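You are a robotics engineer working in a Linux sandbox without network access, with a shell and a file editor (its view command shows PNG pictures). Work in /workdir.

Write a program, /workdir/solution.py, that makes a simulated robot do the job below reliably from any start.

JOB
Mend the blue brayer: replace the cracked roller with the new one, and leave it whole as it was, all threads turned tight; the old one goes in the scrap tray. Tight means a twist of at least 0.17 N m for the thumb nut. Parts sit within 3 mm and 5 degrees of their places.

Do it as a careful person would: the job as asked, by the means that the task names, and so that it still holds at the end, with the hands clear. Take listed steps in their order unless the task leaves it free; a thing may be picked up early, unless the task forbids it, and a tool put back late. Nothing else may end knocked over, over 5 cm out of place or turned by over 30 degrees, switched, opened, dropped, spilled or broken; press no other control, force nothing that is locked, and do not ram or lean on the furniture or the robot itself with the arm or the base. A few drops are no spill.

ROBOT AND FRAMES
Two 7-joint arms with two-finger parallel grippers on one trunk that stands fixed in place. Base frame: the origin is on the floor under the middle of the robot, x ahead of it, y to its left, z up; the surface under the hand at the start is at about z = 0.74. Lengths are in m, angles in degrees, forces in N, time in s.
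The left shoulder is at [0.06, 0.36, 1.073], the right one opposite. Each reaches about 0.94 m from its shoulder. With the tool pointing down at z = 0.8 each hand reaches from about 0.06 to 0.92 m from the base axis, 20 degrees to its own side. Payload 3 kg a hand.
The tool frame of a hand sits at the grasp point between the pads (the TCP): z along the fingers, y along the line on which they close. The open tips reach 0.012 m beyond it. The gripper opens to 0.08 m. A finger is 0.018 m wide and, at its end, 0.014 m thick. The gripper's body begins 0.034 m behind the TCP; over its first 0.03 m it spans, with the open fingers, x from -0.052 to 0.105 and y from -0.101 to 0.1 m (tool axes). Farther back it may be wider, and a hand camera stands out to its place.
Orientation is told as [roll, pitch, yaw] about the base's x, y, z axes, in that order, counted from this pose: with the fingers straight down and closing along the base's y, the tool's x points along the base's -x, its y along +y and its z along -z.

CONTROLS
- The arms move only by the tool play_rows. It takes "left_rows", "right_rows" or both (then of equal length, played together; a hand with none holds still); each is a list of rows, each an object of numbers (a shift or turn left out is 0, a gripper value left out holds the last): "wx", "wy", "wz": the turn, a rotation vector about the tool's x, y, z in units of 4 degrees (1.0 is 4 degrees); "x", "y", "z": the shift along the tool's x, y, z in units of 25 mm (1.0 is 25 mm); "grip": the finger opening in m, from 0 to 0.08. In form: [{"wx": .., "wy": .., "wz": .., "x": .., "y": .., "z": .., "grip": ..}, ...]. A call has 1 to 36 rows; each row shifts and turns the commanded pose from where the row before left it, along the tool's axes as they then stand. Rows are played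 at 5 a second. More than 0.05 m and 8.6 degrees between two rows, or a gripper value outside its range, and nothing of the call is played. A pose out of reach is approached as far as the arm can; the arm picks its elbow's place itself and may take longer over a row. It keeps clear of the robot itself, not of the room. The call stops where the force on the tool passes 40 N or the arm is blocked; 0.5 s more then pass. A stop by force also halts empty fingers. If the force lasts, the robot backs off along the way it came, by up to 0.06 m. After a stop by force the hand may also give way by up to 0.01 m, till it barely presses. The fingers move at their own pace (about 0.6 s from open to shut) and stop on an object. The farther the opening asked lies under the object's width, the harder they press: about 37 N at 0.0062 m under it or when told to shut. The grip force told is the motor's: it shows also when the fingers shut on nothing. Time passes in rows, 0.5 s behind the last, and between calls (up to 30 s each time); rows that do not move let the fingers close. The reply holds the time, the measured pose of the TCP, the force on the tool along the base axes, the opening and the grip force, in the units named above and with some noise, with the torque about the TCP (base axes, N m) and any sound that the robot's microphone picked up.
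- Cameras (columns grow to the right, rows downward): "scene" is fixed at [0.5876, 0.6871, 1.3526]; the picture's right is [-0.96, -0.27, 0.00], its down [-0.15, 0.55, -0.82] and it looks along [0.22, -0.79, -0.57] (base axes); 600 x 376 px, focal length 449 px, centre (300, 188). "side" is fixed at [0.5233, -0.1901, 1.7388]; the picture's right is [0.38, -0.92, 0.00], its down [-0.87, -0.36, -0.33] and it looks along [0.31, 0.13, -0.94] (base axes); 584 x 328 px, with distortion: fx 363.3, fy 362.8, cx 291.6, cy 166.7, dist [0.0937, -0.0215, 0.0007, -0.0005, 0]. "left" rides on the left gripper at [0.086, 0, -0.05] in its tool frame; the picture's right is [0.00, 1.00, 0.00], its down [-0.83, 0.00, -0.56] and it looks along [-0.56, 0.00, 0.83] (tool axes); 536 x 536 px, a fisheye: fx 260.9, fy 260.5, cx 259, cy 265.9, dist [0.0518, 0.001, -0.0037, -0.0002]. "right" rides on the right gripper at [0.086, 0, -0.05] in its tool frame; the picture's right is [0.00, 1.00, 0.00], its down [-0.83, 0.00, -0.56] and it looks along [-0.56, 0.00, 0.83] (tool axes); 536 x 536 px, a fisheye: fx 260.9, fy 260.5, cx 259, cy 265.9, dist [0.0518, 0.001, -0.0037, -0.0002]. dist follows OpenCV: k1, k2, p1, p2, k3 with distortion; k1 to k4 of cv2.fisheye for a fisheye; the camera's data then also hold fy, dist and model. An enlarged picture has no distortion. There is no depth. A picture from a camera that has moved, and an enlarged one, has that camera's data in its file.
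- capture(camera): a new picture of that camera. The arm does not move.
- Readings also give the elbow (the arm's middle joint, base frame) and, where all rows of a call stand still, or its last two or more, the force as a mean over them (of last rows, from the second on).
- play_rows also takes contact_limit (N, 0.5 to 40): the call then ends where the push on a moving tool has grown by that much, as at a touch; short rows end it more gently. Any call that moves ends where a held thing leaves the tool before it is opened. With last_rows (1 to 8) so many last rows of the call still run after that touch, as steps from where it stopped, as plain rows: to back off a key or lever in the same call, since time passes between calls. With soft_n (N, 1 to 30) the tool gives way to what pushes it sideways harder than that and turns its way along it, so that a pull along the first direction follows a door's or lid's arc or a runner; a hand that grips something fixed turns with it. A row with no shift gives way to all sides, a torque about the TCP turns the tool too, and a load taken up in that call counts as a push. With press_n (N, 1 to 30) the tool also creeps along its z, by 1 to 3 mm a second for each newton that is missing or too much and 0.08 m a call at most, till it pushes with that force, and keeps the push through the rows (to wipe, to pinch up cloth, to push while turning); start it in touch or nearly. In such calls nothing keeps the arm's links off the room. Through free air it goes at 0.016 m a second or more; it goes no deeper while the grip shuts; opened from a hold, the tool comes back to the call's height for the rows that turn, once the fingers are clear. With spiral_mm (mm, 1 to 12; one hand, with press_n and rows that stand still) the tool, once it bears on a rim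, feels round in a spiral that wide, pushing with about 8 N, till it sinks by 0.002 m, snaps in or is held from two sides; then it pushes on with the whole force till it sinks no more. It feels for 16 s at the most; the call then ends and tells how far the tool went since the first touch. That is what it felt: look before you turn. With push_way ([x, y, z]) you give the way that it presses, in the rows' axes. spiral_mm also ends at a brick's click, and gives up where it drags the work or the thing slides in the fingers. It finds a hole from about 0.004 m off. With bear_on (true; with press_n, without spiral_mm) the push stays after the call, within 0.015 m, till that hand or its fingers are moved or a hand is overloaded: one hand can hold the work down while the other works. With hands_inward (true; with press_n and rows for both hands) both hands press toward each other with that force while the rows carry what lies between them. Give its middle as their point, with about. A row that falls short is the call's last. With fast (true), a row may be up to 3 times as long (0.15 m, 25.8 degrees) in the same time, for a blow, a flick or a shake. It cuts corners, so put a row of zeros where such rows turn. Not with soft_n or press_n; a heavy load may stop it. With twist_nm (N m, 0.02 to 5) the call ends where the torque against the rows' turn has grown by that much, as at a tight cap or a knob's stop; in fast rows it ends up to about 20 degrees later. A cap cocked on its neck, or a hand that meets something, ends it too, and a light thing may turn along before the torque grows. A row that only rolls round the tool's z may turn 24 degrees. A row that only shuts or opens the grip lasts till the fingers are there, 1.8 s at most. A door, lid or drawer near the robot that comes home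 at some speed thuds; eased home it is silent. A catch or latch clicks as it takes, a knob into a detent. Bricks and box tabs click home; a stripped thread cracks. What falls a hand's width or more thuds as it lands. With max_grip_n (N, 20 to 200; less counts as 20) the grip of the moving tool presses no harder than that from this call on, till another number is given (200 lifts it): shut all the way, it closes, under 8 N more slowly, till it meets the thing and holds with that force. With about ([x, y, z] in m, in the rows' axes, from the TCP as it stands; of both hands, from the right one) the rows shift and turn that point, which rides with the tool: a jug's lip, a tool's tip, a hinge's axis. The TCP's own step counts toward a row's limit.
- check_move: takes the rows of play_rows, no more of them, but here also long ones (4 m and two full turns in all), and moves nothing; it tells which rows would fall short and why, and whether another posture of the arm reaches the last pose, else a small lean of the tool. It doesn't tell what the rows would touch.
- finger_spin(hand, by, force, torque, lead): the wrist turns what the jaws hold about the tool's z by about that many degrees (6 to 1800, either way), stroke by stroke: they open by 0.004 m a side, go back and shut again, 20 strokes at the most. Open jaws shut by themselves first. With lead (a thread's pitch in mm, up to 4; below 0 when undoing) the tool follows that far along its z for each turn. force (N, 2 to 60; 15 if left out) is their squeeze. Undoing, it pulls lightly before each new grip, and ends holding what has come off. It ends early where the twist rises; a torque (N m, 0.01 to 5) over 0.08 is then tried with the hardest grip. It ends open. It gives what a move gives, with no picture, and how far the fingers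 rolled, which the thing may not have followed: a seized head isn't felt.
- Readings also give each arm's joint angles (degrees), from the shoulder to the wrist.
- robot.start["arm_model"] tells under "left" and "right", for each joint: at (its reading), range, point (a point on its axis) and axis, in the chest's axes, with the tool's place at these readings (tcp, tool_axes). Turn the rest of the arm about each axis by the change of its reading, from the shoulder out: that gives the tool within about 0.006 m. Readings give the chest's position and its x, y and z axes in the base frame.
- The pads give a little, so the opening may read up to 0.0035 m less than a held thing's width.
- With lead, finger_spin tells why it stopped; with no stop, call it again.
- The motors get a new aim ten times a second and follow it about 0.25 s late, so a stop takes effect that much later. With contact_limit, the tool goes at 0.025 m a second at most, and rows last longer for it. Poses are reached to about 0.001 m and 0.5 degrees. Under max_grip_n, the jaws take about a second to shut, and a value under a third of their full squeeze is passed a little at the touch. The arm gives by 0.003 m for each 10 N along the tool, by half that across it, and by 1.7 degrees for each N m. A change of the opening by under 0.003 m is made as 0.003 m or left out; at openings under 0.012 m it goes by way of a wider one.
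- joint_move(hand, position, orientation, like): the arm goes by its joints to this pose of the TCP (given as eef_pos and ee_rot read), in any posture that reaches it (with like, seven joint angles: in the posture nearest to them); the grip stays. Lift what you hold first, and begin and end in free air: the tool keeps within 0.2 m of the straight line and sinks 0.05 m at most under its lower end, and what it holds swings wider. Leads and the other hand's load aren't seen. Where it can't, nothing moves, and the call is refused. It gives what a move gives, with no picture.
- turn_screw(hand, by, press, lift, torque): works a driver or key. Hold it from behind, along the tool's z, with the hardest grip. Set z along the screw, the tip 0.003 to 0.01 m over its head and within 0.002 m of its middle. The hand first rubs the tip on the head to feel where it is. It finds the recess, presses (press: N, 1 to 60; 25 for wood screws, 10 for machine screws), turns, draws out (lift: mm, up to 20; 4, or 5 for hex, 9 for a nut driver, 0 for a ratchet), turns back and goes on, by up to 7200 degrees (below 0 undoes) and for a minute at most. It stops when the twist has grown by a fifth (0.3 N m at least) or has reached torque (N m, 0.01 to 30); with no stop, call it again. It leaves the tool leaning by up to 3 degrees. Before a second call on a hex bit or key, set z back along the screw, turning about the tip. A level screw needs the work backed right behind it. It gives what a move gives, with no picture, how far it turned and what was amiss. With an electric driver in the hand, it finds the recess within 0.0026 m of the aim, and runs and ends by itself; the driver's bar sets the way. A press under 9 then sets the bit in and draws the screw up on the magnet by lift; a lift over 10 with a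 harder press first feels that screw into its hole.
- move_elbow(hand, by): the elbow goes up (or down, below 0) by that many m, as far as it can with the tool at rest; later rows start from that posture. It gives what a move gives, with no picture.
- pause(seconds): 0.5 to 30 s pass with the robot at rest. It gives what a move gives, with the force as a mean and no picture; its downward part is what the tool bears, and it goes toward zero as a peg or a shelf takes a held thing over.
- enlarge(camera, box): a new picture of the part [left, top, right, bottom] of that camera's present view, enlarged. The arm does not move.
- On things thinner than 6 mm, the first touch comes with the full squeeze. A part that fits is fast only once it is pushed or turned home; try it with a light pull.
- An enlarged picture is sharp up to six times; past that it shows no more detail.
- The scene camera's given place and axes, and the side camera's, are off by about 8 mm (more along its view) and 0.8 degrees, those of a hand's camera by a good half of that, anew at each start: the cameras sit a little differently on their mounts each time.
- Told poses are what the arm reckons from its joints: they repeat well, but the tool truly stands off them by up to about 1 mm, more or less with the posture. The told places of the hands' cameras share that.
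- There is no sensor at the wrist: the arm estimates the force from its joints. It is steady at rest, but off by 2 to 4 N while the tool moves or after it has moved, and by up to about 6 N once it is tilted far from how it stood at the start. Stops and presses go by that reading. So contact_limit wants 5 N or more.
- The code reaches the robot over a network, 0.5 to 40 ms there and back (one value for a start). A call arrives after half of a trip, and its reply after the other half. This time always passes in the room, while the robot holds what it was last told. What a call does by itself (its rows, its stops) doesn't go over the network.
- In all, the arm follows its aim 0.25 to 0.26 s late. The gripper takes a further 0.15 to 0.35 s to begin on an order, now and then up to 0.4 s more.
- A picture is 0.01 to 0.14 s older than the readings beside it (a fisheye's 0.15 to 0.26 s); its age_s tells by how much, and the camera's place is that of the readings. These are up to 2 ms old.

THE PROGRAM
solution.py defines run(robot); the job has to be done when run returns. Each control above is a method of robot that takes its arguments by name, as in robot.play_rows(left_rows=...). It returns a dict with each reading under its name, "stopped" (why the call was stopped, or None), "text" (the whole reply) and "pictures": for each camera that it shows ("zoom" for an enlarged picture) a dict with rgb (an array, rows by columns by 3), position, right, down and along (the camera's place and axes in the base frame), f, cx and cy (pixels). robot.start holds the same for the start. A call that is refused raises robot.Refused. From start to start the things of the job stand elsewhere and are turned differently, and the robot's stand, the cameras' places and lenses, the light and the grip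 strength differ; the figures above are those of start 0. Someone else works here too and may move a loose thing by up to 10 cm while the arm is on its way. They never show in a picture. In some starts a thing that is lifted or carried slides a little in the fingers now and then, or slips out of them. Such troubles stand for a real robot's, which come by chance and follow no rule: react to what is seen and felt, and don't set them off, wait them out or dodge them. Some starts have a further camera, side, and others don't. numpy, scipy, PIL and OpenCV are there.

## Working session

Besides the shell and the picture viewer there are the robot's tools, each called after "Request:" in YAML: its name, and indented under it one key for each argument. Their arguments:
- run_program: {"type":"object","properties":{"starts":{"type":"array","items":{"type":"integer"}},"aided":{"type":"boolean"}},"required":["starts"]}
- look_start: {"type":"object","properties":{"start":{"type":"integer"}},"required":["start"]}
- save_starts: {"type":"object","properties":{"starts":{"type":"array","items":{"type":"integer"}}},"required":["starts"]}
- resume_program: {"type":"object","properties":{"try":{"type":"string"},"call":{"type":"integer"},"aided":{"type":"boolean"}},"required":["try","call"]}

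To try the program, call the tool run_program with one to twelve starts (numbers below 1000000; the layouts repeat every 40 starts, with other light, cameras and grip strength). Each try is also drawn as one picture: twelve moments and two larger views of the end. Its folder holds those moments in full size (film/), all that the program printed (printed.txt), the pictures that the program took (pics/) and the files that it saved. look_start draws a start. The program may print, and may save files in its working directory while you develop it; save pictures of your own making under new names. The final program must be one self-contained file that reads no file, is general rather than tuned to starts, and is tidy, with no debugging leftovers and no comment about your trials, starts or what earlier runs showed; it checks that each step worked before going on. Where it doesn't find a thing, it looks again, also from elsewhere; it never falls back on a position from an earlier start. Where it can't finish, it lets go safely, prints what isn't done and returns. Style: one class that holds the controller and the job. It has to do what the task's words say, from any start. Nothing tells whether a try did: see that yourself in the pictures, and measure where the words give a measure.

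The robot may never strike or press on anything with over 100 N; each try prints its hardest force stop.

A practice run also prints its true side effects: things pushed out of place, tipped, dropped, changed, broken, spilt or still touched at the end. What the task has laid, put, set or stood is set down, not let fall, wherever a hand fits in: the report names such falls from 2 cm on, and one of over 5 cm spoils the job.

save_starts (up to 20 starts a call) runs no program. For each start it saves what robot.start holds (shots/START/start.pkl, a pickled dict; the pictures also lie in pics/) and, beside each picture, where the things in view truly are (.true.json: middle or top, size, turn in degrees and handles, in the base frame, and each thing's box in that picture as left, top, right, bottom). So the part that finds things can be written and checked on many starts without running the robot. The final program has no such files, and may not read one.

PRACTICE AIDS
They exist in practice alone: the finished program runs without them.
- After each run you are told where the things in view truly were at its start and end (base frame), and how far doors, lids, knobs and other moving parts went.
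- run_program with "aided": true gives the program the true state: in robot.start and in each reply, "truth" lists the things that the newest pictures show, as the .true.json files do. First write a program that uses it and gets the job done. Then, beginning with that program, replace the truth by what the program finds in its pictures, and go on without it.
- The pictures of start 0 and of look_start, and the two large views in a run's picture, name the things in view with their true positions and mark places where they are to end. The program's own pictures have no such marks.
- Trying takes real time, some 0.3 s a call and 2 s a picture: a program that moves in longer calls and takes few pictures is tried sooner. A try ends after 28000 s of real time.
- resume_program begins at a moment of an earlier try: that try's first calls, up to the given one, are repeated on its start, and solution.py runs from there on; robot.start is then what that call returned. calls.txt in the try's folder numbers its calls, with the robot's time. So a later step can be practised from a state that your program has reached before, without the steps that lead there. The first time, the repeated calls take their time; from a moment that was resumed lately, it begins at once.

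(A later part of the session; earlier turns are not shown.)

```bash
cd /workdir/src; sed -n 256,277p main.py; cd ../runs; ls | tail -5; ls 033*; 
```

```text
        return False

    def spot_fallen(self, hand, view, plan, item):
        """Searches one picture for a part that may lie on other things and any way up, first near where it was lost."""
        eye, sights, best = view.camera[:3, 3], [], 0.55
        finds = [(score - 2 * math.dist(place[:2, 3], item.lost[:2]), place) for level in (0, 0.022, 0.042)
                 for score, place in self.candidates(view, plan, item, level) if score > 0.6]
        for _, place in sorted(finds, key=lambda find: -find[0]):
            sight = on_table(eye, carry(place, item.part.bounds.mid[None]))[0]
            place = self.settled(item, place, eye)
            if (place is not None and len(sights) < 4 and right_colour(view, plan, item, place)
                    and all(math.dist(sight, s) > 0.01 or apart(place, p)[0] > 0.008 or apart(place, p)[1] > 20 for s, p in sights)):
                sights.append((sight, place))
                place, share = self.best_lie(self.look(hand, carry(place, 1.2 * item.part.points)), item, place)
                if share > best and right_colour(view, plan, item, place):
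                    item.place, best = place, share
        return item.place is not None

    def measure_table(self, plan):
        """Finds the table's near edge and its right one, or how far the picture shows that it goes."""
        top = minimum_filter(plan.seen & (plan.light > -0.55), 3)
        ahead = np.abs(GROUND[0, :, 1] - plan.camera[1, 3]) < 0.15
033_start252
033_start254
033_start255
033_start256
last.sh
033_start241:
calls.txt
film
film.png
log.txt
pics
printed.txt
solution.py
state00.pkl
state01.pkl
state02.pkl
v001_4_instructionboard_spot.pkl
v002_9_brayer_match.pkl
v003_9_brayer_spot.pkl
v004_27_scraptray_match.pkl
v005_27_scraptray_spot.pkl
v006_42_instructionboard_spot.pkl
v007_47_newroller_match.pkl
v008_47_newroller_spot.pkl
v009_49_rollercradle_match.pkl
v010_49_rollercradle_spot.pkl
v011_51_newroller_match.pkl
v012_56_brayer_match.pkl
v013_65_brayer_match.pkl
v014_74_brayer_match.pkl
v015_79_brayer_match.pkl
v016_89_brayer_match.pkl
v017_96_brayer_match.pkl
v018_96_nearthumbnut_match.pkl
v019_105_brayer_match.pkl
v020_105_nearthumbnut_match.pkl
v021_144_brayer_match.pkl
v022_144_nearthumbnut_match.pkl
v023_151_nearthumbnut_match.pkl
v024_159_nearthumbnut_match.pkl
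v025_166_nearthumbnut_match.pkl
v026_187_nearthumbnut_fallen.pkl
v027_187_nearthumbnut_spot.pkl
v028_194_nearthumbnut_fallen.pkl
v029_194_nearthumbnut_spot.pkl
v030_202_nearthumbnut_lie.pkl
v031_204_nearthumbnut_lie.pkl
v032_206_nearthumbnut_lie.pkl
v033_206_nearthumbnut_fallen.pkl
v034_206_nearthumbnut_spot.pkl
v035_210_nearthumbnut_lie.pkl
v036_213_nearthumbnut_lie.pkl
v037_216_nearthumbnut_lie.pkl
v038_219_nearthumbnut_lie.pkl
v039_222_nearthumbnut_lie.pkl
v040_225_nearthumbnut_lie.pkl
v041_228_nearthumbnut_lie.pkl
v042_231_nearthumbnut_lie.pkl
v043_234_nearthumbnut_lie.pkl
v044_237_nearthumbnut_lie.pkl
v045_240_nearthumbnut_lie.pkl
v046_243_nearthumbnut_lie.pkl

033_start242:
calls.txt
film
film.png
log.txt
pics
printed.txt
solution.py
state00.pkl
state01.pkl
state02.pkl
v001_4_instructionboard_spot.pkl
v002_9_brayer_match.pkl
v003_9_brayer_spot.pkl
v004_26_scraptray_match.pkl
v005_26_scraptray_spot.pkl
v006_41_instructionboard_spot.pkl
v007_46_newroller_match.pkl
v008_46_newroller_spot.pkl
v009_48_rollercradle_match.pkl
v010_48_rollercradle_spot.pkl
v011_50_newroller_match.pkl
v012_54_newroller_match.pkl
v013_63_newroller_match.pkl
v014_71_newroller_match.pkl
v015_76_brayer_match.pkl
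v016_85_brayer_match.pkl
v017_94_brayer_match.pkl
v018_100_brayer_match.pkl
v019_110_brayer_match.pkl
v020_117_brayer_match.pkl
v021_117_nearthumbnut_match.pkl
v022_126_brayer_match.pkl
v023_126_nearthumbnut_match.pkl
v024_165_brayer_match.pkl
v025_165_nearthumbnut_match.pkl
v026_172_nearthumbnut_match.pkl
v027_180_nearthumbnut_match.pkl
v028_187_nearthumbnut_match.pkl
v029_203_nearthumbnut_lie.pkl
v030_205_nearthumbnut_lie.pkl
v031_207_nearthumbnut_lie.pkl
v032_207_nearthumbnut_fallen.pkl
v033_207_nearthumbnut_spot.pkl
v034_211_nearthumbnut_lie.pkl
v035_219_nearthumbnut_match.pkl
v036_226_nearthumbnut_lie.pkl
v037_234_nearthumbnut_lie.pkl
v038_236_nearthumbnut_lie.pkl
v039_238_nearthumbnut_lie.pkl
v040_238_nearthumbnut_fallen.pkl
v041_238_nearthumbnut_spot.pkl
v042_242_nearthumbnut_lie.pkl
v043_250_nearthumbnut_match.pkl
v044_258_nearthumbnut_match.pkl
v045_260_nearthumbnut_match.pkl
v046_278_nearthumbnut_lie.pkl
v047_280_nearthumbnut_lie.pkl
v048_282_nearthumbnut_lie.pkl
v049_282_nearthumbnut_fallen.pkl
v050_282_nearthumbnut_spot.pkl
v051_286_nearthumbnut_lie.pkl
v052_294_nearthumbnut_match.pkl
v053_302_nearthumbnut_match.pkl
v054_304_nearthumbnut_match.pkl
v055_322_nearthumbnut_lie.pkl
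v056_324_nearthumbnut_lie.pkl
v057_324_nearthumbnut_fallen.pkl
v058_324_nearthumbnut_spot.pkl
v059_327_nearthumbnut_lie.pkl
v060_330_nearthumbnut_lie.pkl
v061_333_nearthumbnut_lie.pkl
v062_336_nearthumbnut_lie.pkl
v063_339_nearthumbnut_lie.pkl
v064_342_nearthumbnut_lie.pkl
v065_345_nearthumbnut_lie.pkl
v066_348_nearthumbnut_lie.pkl
v067_351_nearthumbnut_lie.pkl
v068_354_nearthumbnut_lie.pkl
v069_357_nearthumbnut_lie.pkl
v070_360_nearthumbnut_lie.pkl

033_start244:
calls.txt
film
film.png
log.txt
pics
printed.txt
solution.py
state00.pkl
state01.pkl
state02.pkl
v001_4_instructionboard_spot.pkl
v002_9_brayer_match.pkl
v003_9_brayer_spot.pkl
v004_26_scraptray_match.pkl
v005_26_scraptray_spot.pkl
v006_41_instructionboard_spot.pkl
v007_46_newroller_match.pkl
v008_46_newroller_spot.pkl
v009_48_rollercradle_match.pkl
v010_48_rollercradle_spot.pkl
v011_50_newroller_match.pkl
v012_55_brayer_match.pkl
v013_64_brayer_match.pkl
v014_73_brayer_match.pkl
v015_78_brayer_match.pkl
v016_87_brayer_match.pkl
v017_94_brayer_match.pkl
v018_94_nearthumbnut_match.pkl
v019_103_brayer_match.pkl
v020_103_nearthumbnut_match.pkl
v021_142_brayer_match.pkl
v022_142_nearthumbnut_match.pkl
v023_149_nearthumbnut_match.pkl
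v024_157_nearthumbnut_match.pkl
v025_164_nearthumbnut_match.pkl
v026_182_nearthumbnut_lie.pkl
v027_184_nearthumbnut_lie.pkl
v028_186_nearthumbnut_lie.pkl
v029_186_nearthumbnut_fallen.pkl
v030_186_nearthumbnut_spot.pkl
v031_189_nearthumbnut_lie.pkl
v032_192_nearthumbnut_lie.pkl
v033_195_nearthumbnut_lie.pkl
v034_198_nearthumbnut_lie.pkl
v035_201_nearthumbnut_lie.pkl
v036_204_nearthumbnut_lie.pkl
v037_207_nearthumbnut_lie.pkl
v038_210_nearthumbnut_lie.pkl
v039_213_nearthumbnut_lie.pkl
v040_216_nearthumbnut_lie.pkl
v041_219_nearthumbnut_lie.pkl
v042_222_nearthumbnut_lie.pkl

033_start245:
calls.txt
film
film.png
log.txt
pics
printed.txt
solution.py
state00.pkl
state01.pkl
state02.pkl
v001_4_instructionboard_spot.pkl
v002_9_brayer_match.pkl
v003_9_brayer_spot.pkl
v004_26_scraptray_match.pkl
v005_26_scraptray_spot.pkl
v006_40_instructionboard_spot.pkl
v007_45_newroller_match.pkl
v008_45_newroller_spot.pkl
v009_47_rollercradle_match.pkl
v010_47_rollercradle_spot.pkl
v011_49_newroller_match.pkl
v012_53_newroller_match.pkl
v013_62_newroller_match.pkl
v014_70_newroller_match.pkl
v015_75_brayer_match.pkl
v016_84_brayer_match.pkl
v017_93_brayer_match.pkl
v018_98_brayer_match.pkl
v019_108_brayer_match.pkl
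v020_115_brayer_match.pkl
v021_115_nearthumbnut_match.pkl
v022_124_brayer_match.pkl
v023_124_nearthumbnut_match.pkl
v024_163_brayer_match.pkl
v025_163_nearthumbnut_match.pkl
v026_170_nearthumbnut_match.pkl
v027_176_nearthumbnut_match.pkl
v028_183_nearthumbnut_match.pkl
v029_201_nearthumbnut_lie.pkl
v030_203_nearthumbnut_lie.pkl
v031_203_nearthumbnut_fallen.pkl
v032_203_nearthumbnut_spot.pkl
v033_207_nearthumbnut_lie.pkl
v034_223_nearthumbnut_lie.pkl
v035_225_nearthumbnut_lie.pkl
v036_227_nearthumbnut_lie.pkl
v037_227_nearthumbnut_fallen.pkl
v038_227_nearthumbnut_spot.pkl
v039_231_nearthumbnut_lie.pkl
v040_239_nearthumbnut_match.pkl
v041_247_nearthumbnut_lie.pkl
v042_250_nearthumbnut_lie.pkl
v043_258_nearthumbnut_match.pkl
v044_266_nearthumbnut_lie.pkl
v045_269_nearthumbnut_lie.pkl
v046_277_nearthumbnut_match.pkl
v047_283_nearthumbnut_match.pkl
v048_285_nearthumbnut_match.pkl
v049_303_nearthumbnut_lie.pkl
v050_305_nearthumbnut_lie.pkl
v051_307_nearthumbnut_lie.pkl
v052_307_nearthumbnut_fallen.pkl
v053_307_nearthumbnut_spot.pkl
v054_311_nearthumbnut_lie.pkl
v055_319_nearthumbnut_match.pkl
v056_327_nearthumbnut_match.pkl
v057_329_nearthumbnut_match.pkl
v058_347_nearthumbnut_lie.pkl
v059_349_nearthumbnut_lie.pkl
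v060_351_nearthumbnut_lie.pkl
v061_351_nearthumbnut_fallen.pkl
v062_351_nearthumbnut_spot.pkl
v063_355_nearthumbnut_lie.pkl
v064_363_nearthumbnut_match.pkl
v065_371_nearthumbnut_lie.pkl
v066_379_nearthumbnut_lie.pkl
v067_381_nearthumbnut_lie.pkl
v068_383_nearthumbnut_lie.pkl
v069_383_nearthumbnut_fallen.pkl
v070_383_nearthumbnut_spot.pkl
v071_389_nearthumbnut_lie.pkl
v072_397_nearthumbnut_match.pkl
v073_405_nearthumbnut_match.pkl
v074_407_nearthumbnut_match.pkl
v075_423_nearthumbnut_fallen.pkl
v076_423_nearthumbnut_spot.pkl
v077_427_nearthumbnut_lie.pkl
v078_443_nearthumbnut_lie.pkl
v079_445_nearthumbnut_lie.pkl
v080_447_nearthumbnut_lie.pkl
v081_447_nearthumbnut_fallen.pkl
v082_447_nearthumbnut_spot.pkl
v083_451_nearthumbnut_lie.pkl
v084_459_nearthumbnut_match.pkl
v085_467_nearthumbnut_match.pkl
v086_469_nearthumbnut_match.pkl
v087_492_nearthumbnut_fallen.pkl
v088_492_nearthumbnut_spot.pkl
v089_499_nearthumbnut_lie.pkl
v090_501_nearthumbnut_lie.pkl
v091_503_nearthumbnut_lie.pkl
v092_503_nearthumbnut_fallen.pkl
v093_503_nearthumbnut_spot.pkl
v094_506_nearthumbnut_lie.pkl
v095_509_nearthumbnut_lie.pkl
v096_512_nearthumbnut_lie.pkl
v097_515_nearthumbnut_lie.pkl
v098_518_nearthumbnut_lie.pkl
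v099_521_nearthumbnut_lie.pkl
v100_524_nearthumbnut_lie.pkl
v101_527_nearthumbnut_lie.pkl
v102_530_nearthumbnut_lie.pkl
v103_533_nearthumbnut_lie.pkl
v104_536_nearthumbnut_lie.pkl
v105_539_nearthumbnut_lie.pkl

033_start246:
calls.txt
film
film.png
log.txt
pics
printed.txt
solution.py
state00.pkl
state01.pkl
state02.pkl
v001_4_instructionboard_spot.pkl
v002_9_brayer_match.pkl
v003_9_brayer_spot.pkl
v004_27_scraptray_match.pkl
v005_27_scraptray_spot.pkl
v006_42_instructionboard_spot.pkl
v007_47_newroller_match.pkl
v008_47_newroller_spot.pkl
v009_49_rollercradle_match.pkl
v010_49_rollercradle_spot.pkl
v011_51_newroller_match.pkl
v012_57_brayer_match.pkl
v013_66_brayer_match.pkl
v014_74_brayer_match.pkl
v015_78_brayer_match.pkl
v016_88_brayer_match.pkl
v017_95_brayer_match.pkl
v018_95_nearthumbnut_match.pkl
v019_104_brayer_match.pkl
v020_104_nearthumbnut_match.pkl
v021_143_brayer_match.pkl
v022_143_nearthumbnut_match.pkl
v023_150_nearthumbnut_match.pkl
v024_157_nearthumbnut_match.pkl
v025_164_nearthumbnut_match.pkl
v026_181_nearthumbnut_lie.pkl
v027_181_nearthumbnut_fallen.pkl
v028_181_nearthumbnut_spot.pkl
v029_184_nearthumbnut_lie.pkl
v030_187_nearthumbnut_lie.pkl
v031_190_nearthumbnut_lie.pkl
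v032_193_nearthumbnut_lie.pkl
v033_196_nearthumbnut_lie.pkl
v034_199_nearthumbnut_lie.pkl
v035_202_nearthumbnut_lie.pkl
v036_205_nearthumbnut_lie.pkl
v037_208_nearthumbnut_lie.pkl
v038_211_nearthumbnut_lie.pkl
v039_214_nearthumbnut_lie.pkl
v040_217_nearthumbnut_lie.pkl

033_start247:
calls.txt
film
film.png
log.txt
pics
printed.txt
solution.py
state00.pkl
state01.pkl
state02.pkl
v001_4_instructionboard_spot.pkl
v002_9_brayer_match.pkl
v003_9_brayer_spot.pkl
v004_26_scraptray_match.pkl
v005_26_scraptray_spot.pkl
v006_41_instructionboard_spot.pkl
v007_46_newroller_match.pkl
v008_46_newroller_spot.pkl
v009_48_rollercradle_match.pkl
v010_48_rollercradle_spot.pkl
v011_50_newroller_match.pkl
v012_55_brayer_match.pkl
v013_62_brayer_match.pkl
v014_71_brayer_match.pkl
v015_76_brayer_match.pkl
v016_85_brayer_match.pkl
v017_91_brayer_match.pkl
v018_91_nearthumbnut_match.pkl
v019_100_brayer_match.pkl
v020_100_nearthumbnut_match.pkl
v021_139_brayer_match.pkl
v022_139_nearthumbnut_match.pkl
v023_146_nearthumbnut_match.pkl
v024_154_nearthumbnut_match.pkl
v025_161_nearthumbnut_match.pkl
v026_183_nearthumbnut_fallen.pkl
v027_183_nearthumbnut_spot.pkl
v028_194_nearthumbnut_fallen.pkl
v029_194_nearthumbnut_spot.pkl
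v030_205_nearthumbnut_fallen.pkl
v031_205_nearthumbnut_spot.pkl
v032_217_nearthumbnut_fallen.pkl
v033_217_nearthumbnut_spot.pkl
v034_229_nearthumbnut_fallen.pkl
v035_229_nearthumbnut_spot.pkl
v036_241_nearthumbnut_fallen.pkl
v037_241_nearthumbnut_spot.pkl
v038_253_nearthumbnut_fallen.pkl
v039_253_nearthumbnut_spot.pkl
v040_261_nearthumbnut_lie.pkl
v041_263_nearthumbnut_lie.pkl
v042_265_nearthumbnut_lie.pkl
v043_265_nearthumbnut_fallen.pkl
v044_265_nearthumbnut_spot.pkl
v045_269_nearthumbnut_lie.pkl
v046_272_nearthumbnut_lie.pkl
v047_275_nearthumbnut_lie.pkl
v048_287_nearthumbnut_fallen.pkl
v049_287_nearthumbnut_spot.pkl
v050_296_nearthumbnut_fallen.pkl
v051_296_nearthumbnut_spot.pkl
v052_307_nearthumbnut_fallen.pkl
v053_307_nearthumbnut_spot.pkl
v054_319_nearthumbnut_fallen.pkl
v055_319_nearthumbnut_spot.pkl
v056_331_nearthumbnut_fallen.pkl
v057_331_nearthumbnut_spot.pkl
v058_343_nearthumbnut_fallen.pkl
v059_343_nearthumbnut_spot.pkl
v060_356_nearthumbnut_fallen.pkl
v061_356_nearthumbnut_spot.pkl
v062_368_nearthumbnut_fallen.pkl
v063_368_nearthumbnut_spot.pkl
v064_380_nearthumbnut_fallen.pkl
v065_380_nearthumbnut_spot.pkl
v066_392_nearthumbnut_fallen.pkl
v067_392_nearthumbnut_spot.pkl
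v068_404_nearthumbnut_fallen.pkl
v069_404_nearthumbnut_spot.pkl
v070_416_nearthumbnut_fallen.pkl
v071_416_nearthumbnut_spot.pkl

033_start249:
calls.txt
film
film.png
log.txt
pics
printed.txt
solution.py
state00.pkl
state01.pkl
state02.pkl
v001_4_instructionboard_spot.pkl
v002_9_brayer_match.pkl
v003_9_brayer_spot.pkl
v004_27_scraptray_match.pkl
v005_27_scraptray_spot.pkl
v006_42_instructionboard_spot.pkl
v007_47_newroller_match.pkl
v008_47_newroller_spot.pkl
v009_49_rollercradle_match.pkl
v010_49_rollercradle_spot.pkl
v011_51_newroller_match.pkl
v012_56_brayer_match.pkl
v013_65_brayer_match.pkl
v014_74_brayer_match.pkl
v015_80_brayer_match.pkl
v016_90_brayer_match.pkl
v017_95_brayer_match.pkl
v018_95_nearthumbnut_match.pkl
v019_104_brayer_match.pkl
v020_104_nearthumbnut_match.pkl
v021_143_brayer_match.pkl
v022_143_nearthumbnut_match.pkl
v023_150_nearthumbnut_match.pkl
v024_158_nearthumbnut_match.pkl
v025_165_nearthumbnut_match.pkl
v026_183_nearthumbnut_fallen.pkl
v027_183_nearthumbnut_spot.pkl
v028_192_nearthumbnut_lie.pkl
v029_194_nearthumbnut_lie.pkl
v030_194_nearthumbnut_fallen.pkl
v031_194_nearthumbnut_spot.pkl
v032_198_nearthumbnut_lie.pkl
v033_208_nearthumbnut_fallen.pkl
v034_208_nearthumbnut_spot.pkl
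v035_215_nearthumbnut_fallen.pkl
v036_215_nearthumbnut_spot.pkl
v037_224_nearthumbnut_lie.pkl
v038_226_nearthumbnut_lie.pkl
v039_226_nearthumbnut_fallen.pkl
v040_226_nearthumbnut_spot.pkl
v041_229_nearthumbnut_lie.pkl
v042_233_nearthumbnut_lie.pkl
v043_240_nearthumbnut_lie.pkl
v044_252_nearthumbnut_fallen.pkl
v045_252_nearthumbnut_spot.pkl
v046_259_nearthumbnut_fallen.pkl
v047_259_nearthumbnut_spot.pkl
v048_270_nearthumbnut_fallen.pkl
v049_270_nearthumbnut_spot.pkl
v050_282_nearthumbnut_fallen.pkl
v051_282_nearthumbnut_spot.pkl
v052_294_nearthumbnut_fallen.pkl
v053_294_nearthumbnut_spot.pkl
v054_306_nearthumbnut_fallen.pkl
v055_306_nearthumbnut_spot.pkl
v056_314_nearthumbnut_lie.pkl
v057_316_nearthumbnut_lie.pkl
v058_318_nearthumbnut_lie.pkl
v059_318_nearthumbnut_fallen.pkl
v060_318_nearthumbnut_spot.pkl
v061_321_nearthumbnut_lie.pkl
v062_330_nearthumbnut_lie.pkl
v063_332_nearthumbnut_lie.pkl
v064_332_nearthumbnut_fallen.pkl
v065_332_nearthumbnut_spot.pkl
v066_335_nearthumbnut_lie.pkl
v067_338_nearthumbnut_lie.pkl
v068_341_nearthumbnut_lie.pkl
v069_346_nearthumbnut_fallen.pkl
v070_346_nearthumbnut_spot.pkl
v071_357_nearthumbnut_fallen.pkl
v072_357_nearthumbnut_spot.pkl
v073_368_nearthumbnut_fallen.pkl
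v074_368_nearthumbnut_spot.pkl
v075_380_nearthumbnut_fallen.pkl
v076_380_nearthumbnut_spot.pkl
v077_392_nearthumbnut_fallen.pkl
v078_392_nearthumbnut_spot.pkl
v079_404_nearthumbnut_fallen.pkl
v080_404_nearthumbnut_spot.pkl
v081_416_nearthumbnut_fallen.pkl
v082_416_nearthumbnut_spot.pkl
v083_419_nearthumbnut_lie.pkl
v084_426_nearthumbnut_fallen.pkl
v085_426_nearthumbnut_spot.pkl
v086_437_nearthumbnut_fallen.pkl
v087_437_nearthumbnut_spot.pkl
v088_448_nearthumbnut_fallen.pkl
v089_448_nearthumbnut_spot.pkl
v090_460_nearthumbnut_fallen.pkl
v091_460_nearthumbnut_spot.pkl
v092_472_nearthumbnut_fallen.pkl
v093_472_nearthumbnut_spot.pkl
v094_484_nearthumbnut_fallen.pkl
v095_484_nearthumbnut_spot.pkl
v096_494_nearthumbnut_lie.pkl
v097_496_nearthumbnut_lie.pkl
v098_496_nearthumbnut_fallen.pkl
v099_496_nearthumbnut_spot.pkl
v100_499_nearthumbnut_lie.pkl
v101_502_nearthumbnut_lie.pkl
v102_513_nearthumbnut_fallen.pkl
v103_513_nearthumbnut_spot.pkl
v104_524_nearthumbnut_fallen.pkl
v105_524_nearthumbnut_spot.pkl
v106_535_nearthumbnut_fallen.pkl
v107_535_nearthumbnut_spot.pkl
v108_547_nearthumbnut_fallen.pkl
v109_547_nearthumbnut_spot.pkl
v110_559_nearthumbnut_fallen.pkl
v111_559_nearthumbnut_spot.pkl
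v112_571_nearthumbnut_fallen.pkl
v113_571_nearthumbnut_spot.pkl
v114_583_nearthumbnut_fallen.pkl
v115_583_nearthumbnut_spot.pkl
v116_595_nearthumbnut_fallen.pkl
v117_595_nearthumbnut_spot.pkl
v118_607_nearthumbnut_fallen.pkl
v119_607_nearthumbnut_spot.pkl
v120_619_nearthumbnut_fallen.pkl
v121_619_nearthumbnut_spot.pkl
v122_631_nearthumbnut_fallen.pkl
v123_631_nearthumbnut_spot.pkl
v124_643_nearthumbnut_fallen.pkl
v125_643_nearthumbnut_spot.pkl

033_start250:
calls.txt
film
film.png
log.txt
pics
printed.txt
solution.py
state00.pkl
state01.pkl
state02.pkl
v001_4_instructionboard_spot.pkl
v002_9_brayer_match.pkl
v003_9_brayer_spot.pkl
v004_27_scraptray_match.pkl
v005_27_scraptray_spot.pkl
v006_42_instructionboard_spot.pkl
v007_47_newroller_match.pkl
v008_47_newroller_spot.pkl
v009_49_rollercradle_match.pkl
v010_49_rollercradle_spot.pkl
v011_51_newroller_match.pkl
v012_56_brayer_match.pkl
v013_65_brayer_match.pkl
v014_74_brayer_match.pkl
v015_79_brayer_match.pkl
v016_88_brayer_match.pkl
v017_95_brayer_match.pkl
v018_95_nearthumbnut_match.pkl
v019_104_brayer_match.pkl
v020_104_nearthumbnut_match.pkl
v021_143_brayer_match.pkl
v022_143_nearthumbnut_match.pkl
v023_150_nearthumbnut_match.pkl
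v024_158_nearthumbnut_match.pkl
v025_165_nearthumbnut_match.pkl
v026_181_nearthumbnut_lie.pkl
v027_183_nearthumbnut_lie.pkl
v028_185_nearthumbnut_lie.pkl
v029_185_nearthumbnut_fallen.pkl
v030_185_nearthumbnut_spot.pkl
v031_188_nearthumbnut_lie.pkl
v032_191_nearthumbnut_lie.pkl
v033_194_nearthumbnut_lie.pkl
v034_197_nearthumbnut_lie.pkl
v035_200_nearthumbnut_lie.pkl
v036_203_nearthumbnut_lie.pkl
v037_206_nearthumbnut_lie.pkl
v038_209_nearthumbnut_lie.pkl
v039_212_nearthumbnut_lie.pkl
v040_215_nearthumbnut_lie.pkl
v041_218_nearthumbnut_lie.pkl
v042_221_nearthumbnut_lie.pkl

033_start252:
calls.txt
film
film.png
log.txt
pics
printed.txt
solution.py
state00.pkl
state01.pkl
state02.pkl
v001_4_instructionboard_spot.pkl
v002_9_brayer_match.pkl
v003_9_brayer_spot.pkl
v004_26_scraptray_match.pkl
v005_26_scraptray_spot.pkl
v006_41_instructionboard_spot.pkl
v007_46_newroller_match.pkl
v008_46_newroller_spot.pkl
v009_48_rollercradle_match.pkl
v010_48_rollercradle_spot.pkl
v011_50_newroller_match.pkl
v012_55_brayer_match.pkl
v013_64_brayer_match.pkl
v014_73_brayer_match.pkl
v015_78_brayer_match.pkl
v016_87_brayer_match.pkl
v017_94_brayer_match.pkl
v018_94_nearthumbnut_match.pkl
v019_103_brayer_match.pkl
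v020_103_nearthumbnut_match.pkl
v021_142_brayer_match.pkl
v022_142_nearthumbnut_match.pkl
v023_149_nearthumbnut_match.pkl
v024_157_nearthumbnut_match.pkl
v025_164_nearthumbnut_match.pkl
v026_186_nearthumbnut_fallen.pkl
v027_186_nearthumbnut_spot.pkl
v028_197_nearthumbnut_fallen.pkl
v029_197_nearthumbnut_spot.pkl
v030_208_nearthumbnut_fallen.pkl
v031_208_nearthumbnut_spot.pkl
v032_216_nearthumbnut_lie.pkl
v033_218_nearthumbnut_lie.pkl
v034_220_nearthumbnut_lie.pkl
v035_220_nearthumbnut_fallen.pkl
v036_220_nearthumbnut_spot.pkl
v037_224_nearthumbnut_lie.pkl
v038_227_nearthumbnut_lie.pkl
v039_230_nearthumbnut_lie.pkl
v040_233_nearthumbnut_lie.pkl
v041_236_nearthumbnut_lie.pkl
v042_239_nearthumbnut_lie.pkl
v043_242_nearthumbnut_lie.pkl
v044_245_nearthumbnut_lie.pkl
v045_248_nearthumbnut_lie.pkl
v046_251_nearthumbnut_lie.pkl
v047_254_nearthumbnut_lie.pkl
v048_257_nearthumbnut_lie.pkl

033_start254:
calls.txt
film
film.png
log.txt
pics
printed.txt
solution.py
state00.pkl
state01.pkl
state02.pkl
v001_4_instructionboard_spot.pkl
v002_9_brayer_match.pkl
v003_9_brayer_spot.pkl
v004_26_scraptray_match.pkl
v005_26_scraptray_spot.pkl
v006_40_instructionboard_spot.pkl
v007_45_newroller_match.pkl
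v008_45_newroller_spot.pkl
v009_47_rollercradle_match.pkl
v010_47_rollercradle_spot.pkl
v011_49_newroller_match.pkl
v012_54_brayer_match.pkl
v013_63_brayer_match.pkl
v014_72_brayer_match.pkl
v015_77_brayer_match.pkl
v016_85_brayer_match.pkl
v017_91_brayer_match.pkl
v018_91_nearthumbnut_match.pkl
v019_100_brayer_match.pkl
v020_100_nearthumbnut_match.pkl
v021_139_brayer_match.pkl
v022_139_nearthumbnut_match.pkl
v023_146_nearthumbnut_match.pkl
v024_154_nearthumbnut_match.pkl
v025_161_nearthumbnut_match.pkl
v026_179_nearthumbnut_lie.pkl
v027_181_nearthumbnut_lie.pkl
v028_183_nearthumbnut_lie.pkl
v029_183_nearthumbnut_fallen.pkl
v030_183_nearthumbnut_spot.pkl
v031_186_nearthumbnut_lie.pkl
v032_189_nearthumbnut_lie.pkl
v033_192_nearthumbnut_lie.pkl
v034_195_nearthumbnut_lie.pkl
v035_198_nearthumbnut_lie.pkl
v036_201_nearthumbnut_lie.pkl
v037_204_nearthumbnut_lie.pkl
v038_207_nearthumbnut_lie.pkl
v039_210_nearthumbnut_lie.pkl
v040_213_nearthumbnut_lie.pkl
v041_216_nearthumbnut_lie.pkl
v042_219_nearthumbnut_lie.pkl

033_start255:
calls.txt
film
film.png
log.txt
pics
printed.txt
solution.py
state00.pkl
state01.pkl
state02.pkl
v001_4_instructionboard_spot.pkl
v002_9_brayer_match.pkl
v003_9_brayer_spot.pkl
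v004_26_scraptray_match.pkl
v005_26_scraptray_spot.pkl
v006_40_instructionboard_spot.pkl
v007_45_newroller_match.pkl
v008_45_newroller_spot.pkl
v009_47_rollercradle_match.pkl
v010_47_rollercradle_spot.pkl
v011_49_newroller_match.pkl
v012_54_brayer_match.pkl
v013_63_brayer_match.pkl
v014_72_brayer_match.pkl
v015_77_brayer_match.pkl
v016_86_brayer_match.pkl
v017_93_brayer_match.pkl
v018_93_nearthumbnut_match.pkl
v019_102_brayer_match.pkl
v020_102_nearthumbnut_match.pkl
v021_141_brayer_match.pkl
v022_141_nearthumbnut_match.pkl
v023_148_nearthumbnut_match.pkl
v024_156_nearthumbnut_match.pkl
v025_163_nearthumbnut_match.pkl
v026_181_nearthumbnut_lie.pkl
v027_181_nearthumbnut_fallen.pkl
v028_181_nearthumbnut_spot.pkl
v029_185_nearthumbnut_lie.pkl
v030_191_nearthumbnut_match.pkl
v031_199_nearthumbnut_match.pkl
v032_201_nearthumbnut_match.pkl
v033_219_nearthumbnut_lie.pkl
v034_221_nearthumbnut_lie.pkl
v035_223_nearthumbnut_lie.pkl
v036_223_nearthumbnut_fallen.pkl
v037_223_nearthumbnut_spot.pkl
v038_227_nearthumbnut_lie.pkl
v039_235_nearthumbnut_match.pkl
v040_243_nearthumbnut_lie.pkl
v041_253_nearthumbnut_lie.pkl
v042_255_nearthumbnut_lie.pkl
v043_257_nearthumbnut_lie.pkl
v044_257_nearthumbnut_fallen.pkl
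v045_257_nearthumbnut_spot.pkl
v046_261_nearthumbnut_lie.pkl
v047_269_nearthumbnut_match.pkl
v048_277_nearthumbnut_match.pkl
v049_279_nearthumbnut_match.pkl
v050_295_nearthumbnut_lie.pkl
v051_297_nearthumbnut_lie.pkl
v052_297_nearthumbnut_fallen.pkl
v053_297_nearthumbnut_spot.pkl
v054_300_nearthumbnut_lie.pkl
v055_303_nearthumbnut_lie.pkl
v056_306_nearthumbnut_lie.pkl
v057_309_nearthumbnut_lie.pkl
v058_312_nearthumbnut_lie.pkl
v059_315_nearthumbnut_lie.pkl
v060_318_nearthumbnut_lie.pkl
v061_321_nearthumbnut_lie.pkl
v062_324_nearthumbnut_lie.pkl
v063_327_nearthumbnut_lie.pkl
v064_330_nearthumbnut_lie.pkl
v065_333_nearthumbnut_lie.pkl

033_start256:
calls.txt
film
film.png
log.txt
pics
printed.txt
solution.py
state00.pkl
state01.pkl
state02.pkl
v001_4_instructionboard_spot.pkl
v002_9_brayer_match.pkl
v003_9_brayer_spot.pkl
v004_28_scraptray_match.pkl
v005_28_scraptray_spot.pkl
v006_42_instructionboard_spot.pkl
v007_47_newroller_match.pkl
v008_47_newroller_spot.pkl
v009_49_rollercradle_match.pkl
v010_49_rollercradle_spot.pkl
v011_51_newroller_match.pkl
v012_57_brayer_match.pkl
v013_66_brayer_match.pkl
v014_74_brayer_match.pkl
v015_78_brayer_match.pkl
v016_87_brayer_match.pkl
v017_94_brayer_match.pkl
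v018_94_nearthumbnut_match.pkl
v019_103_brayer_match.pkl
v020_103_nearthumbnut_match.pkl
v021_142_brayer_match.pkl
v022_142_nearthumbnut_match.pkl
v023_149_nearthumbnut_match.pkl
v024_157_nearthumbnut_match.pkl
v025_164_nearthumbnut_match.pkl
v026_186_nearthumbnut_fallen.pkl
v027_186_nearthumbnut_spot.pkl
v028_193_nearthumbnut_lie.pkl
v029_195_nearthumbnut_lie.pkl
v030_195_nearthumbnut_fallen.pkl
v031_195_nearthumbnut_spot.pkl
v032_198_nearthumbnut_lie.pkl
v033_201_nearthumbnut_lie.pkl
v034_204_nearthumbnut_lie.pkl
v035_208_nearthumbnut_lie.pkl
v036_212_nearthumbnut_lie.pkl
v037_215_nearthumbnut_lie.pkl
v038_219_nearthumbnut_lie.pkl
v039_223_nearthumbnut_lie.pkl
v040_226_nearthumbnut_lie.pkl
v041_229_nearthumbnut_lie.pkl
v042_232_nearthumbnut_lie.pkl
v043_235_nearthumbnut_lie.pkl
```

```bash
cd /workdir/runs; grep -nE "^ *(14[2-9]|15[0-9]) " 033_start256/log.txt | cut -c1-330; grep -E "^ *(14[7-9]|15[0-6])\b" 033_start256/calls.txt | cut -c1-260
```

```text
46: 142  254.4   match brayer 1 True share [0.65] step [ 0.3 -0.1 -0.   0.  -0.   0.1] err[ 1.1 -1.4 -0. ] yaw 4.7/5.0 tilt 0
47: 142  254.4   match near thumb nut 1 True share [0.7] step [ 0.3  0.4  4.8 -0.   0.  -0. ] err[ 0.3 -0.1  0.4] yaw 94.7/-5.0 tilt 0
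48: 142  254.4  nut_rise near thumb nut -> 0.0064 gaps 0.0273 0.0317 F [0.9, 0.6, -1.6]
49: 144  256.5   ease right [607.2  44.1 811. ][179.8   0.  -85.2] -> 0.0005 gaps 0.0273 0.0237 F [-0.9, 0.0, -0.1]
50: 146  257.5  lift_off near thumb nut -> True gaps 0.0273 0.0237 F [-0.9, 0.0, -0.1]
51: 146  257.5 set_aside near thumb nut [Way(right,)]
52: 146  257.5  lay [ 626. -146.  740.][0. 0. 0.]
53: 149  264.1   match near thumb nut 1 True share [0.67] step [ 1.4  0.6 -0.2  0.  -0.2  0. ] err[ 0.2 -0.1 -0.2] yaw 29.9/-71.0 tilt 0
54: 152  266.4   steer miss 3 [-0.1 -0.4 -0.6 -0.  -0.1  0.1]
55: 153  267.9    ! {'contact_limit': 9} stopped in row 4 (right hand): the force on the tool passed its limit at 40 N (the readings are from after the stop); the commanded pose is now the measured one ['stops so far: 1, the hardest at 40 N', 'stopped in row 4 (right hand): the force on the tool passed its limit at 40 N (the rea
56: 153  267.9   ease right [ 624.5 -146.9  754.7][ 179.8   -0.2 -149.9] -> 0.0016 gaps 0.0273 0.0237 F [-1.3, -1.5, -0.6]
57: 154  268.8   ! {} None ['stops so far: 1, the hardest at 40 N'] F [-0.7, -2.2, -0.6] [2.2, 1.4, -0.5] T [0.29, -0.31, 0.08]
58: 155  270.1   ! {} None ['stops so far: 1, the hardest at 40 N'] F [0.7, 1.6, -0.1] [2.6, 1.7, -0.5] T [-0.07, -0.04, -0.25]
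59: 157  271.1   match near thumb nut 1 True share [0.76] step [-0.5 -0.8 -0.  -0.   0.  -0. ] err[ 0.5  0.2 -0. ] yaw -0.0/-71.0 tilt 0
60: 157  271.1  lay -> True
61: 158  274.1 ! {} None ['stops so far: 1, the hardest at 40 N'] F [-0.6, 1.6, -0.3] [0.6, 1.6, 0.0] T [-0.03, -0.42, -0.07]
62: 159  275.2 ! {} None ['stops so far: 1, the hardest at 40 N'] F [-0.7, 1.6, -0.3] [1.9, 1.3, 0.1] T [-0.03, -0.41, -0.06]
147 263.1 s play_rows
148 264.1 s pause
149 264.1 s enlarge
150 264.9 s play_rows
151 265.7 s play_rows
152 266.4 s play_rows
153 267.9 s play_rows
154 268.8 s play_rows
155 270.1 s play_rows
156 271.1 s pause
```

```bash
cd /workdir/runs; for d in 02[89]_* 03[0-3]_*; do h=$(grep -o "hardest at [0-9]* N" $d/log.txt 2>/dev/null | sort -k3 -n | tail -1); [ -n "$h" ] && echo "$d $h"; done | awk '{printf "%s:%s  ", $1,$4}'; echo; sed -n 55p 033_start256/log.txt; grep -h "passed its limit" 03[0-3]_*/log.txt | cut -c1-150 | sed 's/^ *[0-9]* *[0-9.]* *//' | sed 's/in row [0-9]*//' | sort | uniq -c | sort -rn | head -20
```

```text
029_start123:40  033_start256:40  
 153  267.9    ! {'contact_limit': 9} stopped in row 4 (right hand): the force on the tool passed its limit at 40 N (the readings are from after the stop); the commanded pose is now the measured one ['stops so far: 1, the hardest at 40 N', 'stopped in row 4 (right hand): the force on the tool passed its limit at 40 N (the readings are from after the stop); the commanded pose is now the measured one'] F [-1.3, -1.5, -0.6] [2.8, 1.5, -0.4] T [0.25, -0.41, -0.11]
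      1 ! {'contact_limit': 9} stopped  (right hand): the force on the tool passed its limit at 40 N (the readings are from after the s
```

```bash
cd /workdir/runs; grep -B4 -A1 -m1 "hardest at" 029_start123/log.txt | cut -c1-420; echo; grep -h "contact_limit" 03[0-3]_*/log.txt | sed 's/^ *[0-9]* *[0-9.]* *//' | cut -c1-170| sed 's/in row [0-9]*//; s/[0-9.]* N/N/g' | sort | uniq -c | sort -rn | head -8; cat 033_start256/printed.txt | tail -12 | cut -c1-300
```

```text
 125  229.7  lift_off near thumb nut -> True gaps 0.0274 0.0238 F [-0.8, -0.3, -0.7]
 125  229.7 set_aside near thumb nut [Way(right,)]
 125  229.7  lay [ 674. -230.  740.][0. 0. 0.]
 128  234.7   match near thumb nut 1 True share [0.67] step [ 1.5  0.2 -0.2 -0.2 -0.1  0. ] err[ 0.2 -0.2  0. ] yaw 30.2/-71.0 tilt 1
 132  238.2    ! {'contact_limit': 9} stopped in row 3 (right hand): the force on the tool passed its limit at 40 N (the readings are from after the stop); the commanded pose is now the measured one ['stops so far: 1, the hardest at 40 N', 'stopped in row 3 (right hand): the force on the tool passed its limit at 40 N (the readings are from after the stop); the commanded pose is now the measured one'] F [-0.6, 1.2, 0.
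 132  238.2   ease right [ 672.7 -230.7  754.8][ 179.7   -0.2 -150.4] -> 0.0016 gaps 0.0274 0.0238 F [-0.6, 1.2, 0.7]

     13 ! {'contact_limit': 9} stopped  (right hand): the force on the tool changed by as much as was asked; the commanded pose now lies on the row's line, as far along a
      1 L [604.4 113.3 767.3] F [-0.6, 0.2, 5.6] T [0.09, -0.09, 0.13] gap 0.0269 39.3 | Rz 0.7611 F [0.9, 1.0, 2.1] 12 ['left_rows', 'contact_limit']
      1 ! {'contact_limit': 9}None ['stops so far: 1, the hardest at N'] F [0.7, -0.9, 0.7] [2.7, 0.5, 1.4] T [0.23, -0.23, 0.39]
      1 ! {'contact_limit': 9} stopped  (right hand): the force on the tool passed its limit at N (the readings are from after the stop); the commanded pose is now the
      1 ! {'contact_limit': 9} stopped  (left hand): the force on the tool changed by as much as was asked; the commanded pose now lies on the row's line, as far along as
FAILED step 2 call 235 RuntimeError: the near thumb nut would not be set aside
```

```bash
cd /workdir/runs; for d in 033_*; do grep -A3 -m1 "lay \[" $d/log.txt | grep -E "ease|steer" | cut -c1-130; done; grep -h -E "ease right \[.* 75[3-9]\.[0-9]\]" 032_*/log.txt | cut -c1-140 | head -20
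```

```text
  68  100.0  steer miss 3 [-0.2 -0.3 -0.7 -0.   0.2  0.3]
  69  101.4  ease right [625.6  86.9 794.3][-179.9   -0.4  -80. ] -> 0.0018 gaps 0.0799 0.0252 F [1.8, -1.1, -1.5]
  66  111.5   steer miss 3 [-0.8 -0.   0.6 -0.2  0.3 -0.3]
  67  112.6   ease right [ 733.9 -507.1  766.9][-180.    -0.1  179.7] -> 0.0024 gaps 0.08 0.0429 F [0.7, 2.5, 0.9]
  68  100.6  ease right [ 644.2 -174.2  793.9][-179.9   -0.1 -100.3] -> 0.0019 gaps 0.0799 0.0252 F [1.1, 1.8, -3.0]
  65  108.9   steer miss 3 [-0.3 -0.3 -0.9  0.1  0.2  0.2]
  69   99.8  steer miss 3 [-0.6  0.4  0.7  0.2 -0.2 -0. ]
  70  100.9  ease left [ 614.1 -153.6  793.9][-179.8    0.4   85. ] -> 0.0019 gaps 0.0251 0.08 F [0.1, -0.4, -0.1]
  66   95.9  ease right [732.7 -93.6 795.3][180.   -0.3 -95.1] -> 0.0022 gaps 0.0801 0.0253 F [-2.3, 0.4, -4.3]
  69   98.3  ease right [ 685.4 -183.6  794.7][-179.8   -0.6  -95.3] -> 0.0017 gaps 0.08 0.0254 F [0.1, -0.4, -1.3]
  69  104.0  ease right [605.1 -94.4 794.6][179.8  -0.5 -85.1] -> 0.0017 gaps 0.08 0.0253 F [2.3, 0.6, -3.2]
  67   97.9  steer miss 3 [-0.6  0.3 -0.1 -0.4  0.3  0.4]
  68   99.0  ease right [ 682.6 -124.4  794.7][-179.8   -0.4 -100. ] -> 0.0020 gaps 0.08 0.0254 F [-1.0, 1.2, -1.4]
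  67   99.3  ease right [705.2 -33.1 795. ][179.9  -0.3 -90.2] -> 0.0018 gaps 0.08 0.0253 F [-0.3, 0.1, 0.1]
  67  103.0  ease right [634.3 -73.2 794.6][-179.9   -0.3 -100.1] -> 0.0018 gaps 0.0799 0.0254 F [-1.0, -1.2, -3.6]
  69  112.7  ease left [655.8  46.4 795.4][-179.9   -0.    94.8] -> 0.0017 gaps 0.0252 0.0801 F [-1.3, 0.4, 0.2]
 183  338.3   ease right [ 694.  -414.   753.6][180.    0.2 179.6] -> 0.0016 gaps 0.0275 0.0242 F [-1.6, 0.7, 6.1]
 235  468.4   ease right [ 754.2 -414.1  754.3][ 180.    -0.1 -179.8] -> 0.0014 gaps 0.0275 0.024 F [0.6, 0.8, 3.6]
 255  495.6   ease right [ 735.  -519.4  758.9][180.    0.3 -90. ] -> 0.0020 gaps 0.0275 0.0253 F [-1.6, 1.9, 5.3]
 166  296.6   ease right [ 574.9 -105.8  753.8][ 179.7   -0.6 -120.4] -> 0.0015 gaps 0.0274 0.0238 F [0.3, 0.0, 5.2]
 219  423.8   ease right [ 713.6 -125.2  753.8][179.8  -0.4 179.6] -> 0.0015 gaps 0.0274 0.0238 F [-0.7, 1.2, 5.0]
 240  449.6   ease right [ 618.9 -207.5  758.2][180.   -0.1 -29.9] -> 0.0017 gaps 0.0274 0.0252 F [1.2, 1.0, 4.2]
 194  342.1   ease right [ 694.4 -339.2  759.8][-179.7   -0.5  180. ] -> 0.0012 gaps 0.0504 0.0238 F [0.0, 0.4, 1.3]
 254  488.2   ease right [ 672.7 -397.6  753.7][179.7  -0.9 120.1] -> 0.0021 gaps 0.0274 0.0238 F [0.2, -1.1, 4.2]
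 275  518.0   ease right [ 734.5 -562.9  758.5][-179.6   -0.3  -90.4] -> 0.0015 gaps 0.0274 0.0252 F [-1.8, -0.2, 4.5]
 220  445.1   ease right [ 662.6 -397.8  754.9][-180.     0.1 -119.8] -> 0.0014 gaps 0.0274 0.0238 F [0.4, 1.5, -0.7]
 242  473.9   ease right [ 703.  -481.1  759.1][180.   -0.  -90.1] -> 0.0024 gaps 0.0274 0.0253 F [-2.2, 0.7, 1.8]
 163  276.6   ease right [ 594.4 -136.6  754.4][-179.7   -0.4 -150. ] -> 0.0012 gaps 0.0274 0.024 F [0.9, -1.5, 4.9]
 216  405.1   ease right [ 735.  -176.2  755.1][-180.    -0.3 -120.2] -> 0.0017 gaps 0.0274 0.0236 F [2.7, -0.1, 3.3]
 237  431.9   ease right [ 759.  -376.4  759.9][179.7  -0.1  -0. ] -> 0.0013 gaps 0.0274 0.0253 F [-1.4, -0.9, 6.8]
 216  420.2   ease right [ 722.2 -135.   754.6][179.5  -0.  150.1] -> 0.0014 gaps 0.0275 0.0237 F [-0.1, -1.9, 3.1]
 237  448.7   ease right [ 683.5 -359.1  759.6][180.    0.1 -90.1] -> 0.0019 gaps 0.0275 0.0253 F [-1.7, -2.1, 6.2]
 170  301.7   ease right [ 673.  -267.9  753.5][179.8  -0.  179.6] -> 0.0018 gaps 0.0274 0.0239 F [-4.8, -0.6, 4.5]
 221  432.1   ease right [ 673.1 -209.4  754.5][-179.8    0.2 -119.7] -> 0.0013 gaps 0.0274 0.0236 F [-2.1, -1.1, 1.9]
 243  459.9   ease right [ 733.8 -552.1  758.8][179.8   0.2 -89.7] -> 0.0020 gaps 0.0274 0.0253 F [-1.7, -1.8, 3.9]
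```

```bash
cd /workdir/runs; for d in 0[0-3][0-9]_*; do [ -f $d/log.txt ] || continue; if grep -q "INJECTED\|DROP" $d/log.txt; then continue; fi; n=$(grep -c " retrieve$" $d/log.txt); last=$(grep "=== STEP" $d/log.txt | tail -1 | awk '{print $5}'); first=$(grep "=== STEP" $d/log.txt | head -1 | awk '{print $5}'); [ -n "$last" ] && echo -n "${d/_start/:}[$first-$last]=$n "; done; echo; grep -h -B2 " retrieve$" 02[0-9]_*/log.txt 03[0-2]_*/log.txt | grep -v INJ | grep -E "left the|slip|leaves|held" | cut -c1-200 | head -30
```

```text
025:100[0-0]=0 025:111[0-0]=0 025:113[0-0]=0 025:114[0-0]=0 025:117[0-0]=0 025:118[0-0]=0 025:119[0-0]=0 025:83[0-0]=0 025:87[0-0]=0 025:89[0-0]=0 025:93[0-0]=0 025:96[0-0]=0 026:117[0-steps[i]()]=0 026:120[0-steps[i]()]=0 026:46[0-steps[i]()]=0 026:59[0-steps[i]()]=0 028:122[0-steps[i]()]=1 028:124[0-12]=0 028:126[0-12]=0 028:131[0-steps[i]()]=3 028:138[0-12]=0 028:139[0-12]=0 028:157[0-steps[i]()]=0 028:160[0-12]=0 029:197[0-angles'],s.readings['right_joint]=0 030:139[9-9]=0 031:139[9-9]=0 032:211[0-12]=0 032:213[0-12]=0 032:216[0-angles'],s.readings['right_joint]=0 032:218[0-12]=1 032:229[0-12]=3 032:234[0-12]=0 032:237[0-12]=0 032:240[0-12]=0 
  59  100.0   ! {} stopped in row 13 (right hand): the held thing left the tool; the commanded pose is now the measured one ['stopped in row 13 (right hand): the held thing left the tool; the commande
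 364  612.9   ! {} stopped in row 9 (right hand): the held thing left the tool; the commanded pose is now the measured one ['stopped in row 9 (right hand): the held thing left the tool; the commanded 
 465  803.9   ! {} stopped in row 11 (right hand): the held thing left the tool; the commanded pose is now the measured one ['stopped in row 11 (right hand): the held thing left the tool; the commande
  57   90.7   ! {} stopped in row 7 (right hand): the held thing left the tool; the commanded pose is now the measured one ['stopped in row 7 (right hand): the held thing left the tool; the commanded 
 160  296.4   ! {} stopped in row 17 (right hand): the held thing left the tool; the commanded pose is now the measured one ['stopped in row 17 (right hand): the held thing left the tool; the commande
 124  241.2   ! {} stopped in row 5 (right hand): the held thing left the tool; the commanded pose is now the measured one ['stopped in row 5 (right hand): the held thing left the tool; the commanded 
 282  541.2   ! {} stopped in row 8 (left hand): the held thing left the tool; the commanded pose is now the measured one ['stopped in row 8 (left hand): the held thing left the tool; the commanded po
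 389  661.0   ! {} stopped in row 8 (right hand): the held thing left the tool; the commanded pose is now the measured one ['stopped in row 8 (right hand): the held thing left the tool; the commanded 
```

```bash
cd /workdir/runs; for d in 028_start122 028_start131 032_start218 032_start229; do echo "== $d"; grep -B3 -A6 " retrieve$" $d/log.txt | grep -vE "stops so|^--" | grep -E "lay|insert|scrap|held thing|spot|ease|close_on|lift_off" | cut -c1-175; done; grep -l "held thing left" 0[01]*/log.txt 02[0-7]*/log.txt 029*/log.txt 033*/log.txt 2>/dev/null | tr '\n' ' '; grep -c "NATURAL" 033*/log.txt | grep -v ":0"
```

```text
== 028_start122
  58   96.9  lay [ 735.  -510.   761.9][0. 0. 0.]
  59  100.0   ! {} stopped in row 13 (right hand): the held thing left the tool; the commanded pose is now the measured one ['stopped in row 13 (right hand): the held thing le
  66  109.1     spot right new roller True [ 802.  -236.   762.6][-0.  -0.2 69.3] err[1.  0.  0.6] yaw 69.3/69.0 tilt 28 cpu 0.8 [0.72]
  66  109.1  lay -> False
== 028_start131
 363  610.6  insert
 364  612.9   ! {} stopped in row 9 (right hand): the held thing left the tool; the commanded pose is now the measured one ['stopped in row 9 (right hand): the held thing left
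 371  620.8     spot right near thumb nut True [ 614.  -236.2  740. ][-0.  0.  0.] err[-0.  -0.2 -0. ] yaw 0.0/-96.0 tilt 0 cpu 0.6 [0.55, 0.56]
 371  620.8  insert -> False
 464  801.3  insert
 465  803.9   ! {} stopped in row 11 (right hand): the held thing left the tool; the commanded pose is now the measured one ['stopped in row 11 (right hand): the held thing le
 470  809.9     spot right far thumb nut False -  cpu 0.4 []
 473  814.0     spot right far thumb nut False -  cpu 0.3 []
 476  818.0     spot right far thumb nut False -  cpu 0.4 []
 479  822.8     spot right far thumb nut False -  cpu 0.4 []
== 032_start218
 159  291.6  lay [ 674. -339.  740.][0. 0. 0.]
 160  296.4   ! {} stopped in row 17 (right hand): the held thing left the tool; the commanded pose is now the measured one ['stopped in row 17 (right hand): the held thing le
 179  325.1     spot right near thumb nut True [ 695.9 -308.3  735.3][-0.9 -0.7  0. ] err[ 1.8 -2.2 -4.7] yaw 0.0/-97.0 tilt 0 cpu 10.4 [0.79, 0.77, 0.55, 0.55, 0.42, 0.39, 0.
 179  325.1  lay -> False
== 032_start229
 123  238.4  lay [ 643. -297.  740.][0. 0. 0.]
 124  241.2   ! {} stopped in row 5 (right hand): the held thing left the tool; the commanded pose is now the measured one ['stopped in row 5 (right hand): the held thing left
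 143  270.6     spot right near thumb nut True [642.  -34.1 777.4][0.3 0.1 0. ] err[ 0.1  1.9 -3.6] yaw 0.0/-18.0 tilt 0 cpu 10.4 [0.77, 0.74, 0.51, 0.47, 0.44, 0.43, 0.41, 0.
 143  270.6  lay -> False
 281  539.1  scrap
 282  541.2   ! {} stopped in row 8 (left hand): the held thing left the tool; the commanded pose is now the measured one ['stopped in row 8 (left hand): the held thing left t
 298  560.7     spot right cracked roller False -  cpu 5.8 [0.42, 0.42, 0.42, 0.41, 0.37, 0.36, 0.36, 0.35]
 312  577.5     spot left cracked roller True [648.9 186.9 762.7][ -0.   -0.2 104.5] err[-1.1 -0.1  0.7] yaw 104.5/104.0 tilt 11 cpu 5.3 [0.61, 0.61, 0.61, 0.6, 0.6, 0.6, 0.6,
 312  577.5  scrap -> False
 388  658.8  insert
 389  661.0   ! {} stopped in row 8 (right hand): the held thing left the tool; the commanded pose is now the measured one ['stopped in row 8 (right hand): the held thing left
 408  689.7     spot right keeper plate True [ 704.8 -426.2  738.6][-0.5 -0.4 -0.3] err[ 1.6 -1.1 -1.2] yaw -0.3/-1.0 tilt 0 cpu 8.7 [0.78, 0.78, 0.78, 0.78, 0.78, 0.78, 0.78,
 408  689.7  insert -> False
029_start121/log.txt 029_start162/log.txt 033_start245/log.txt 
```

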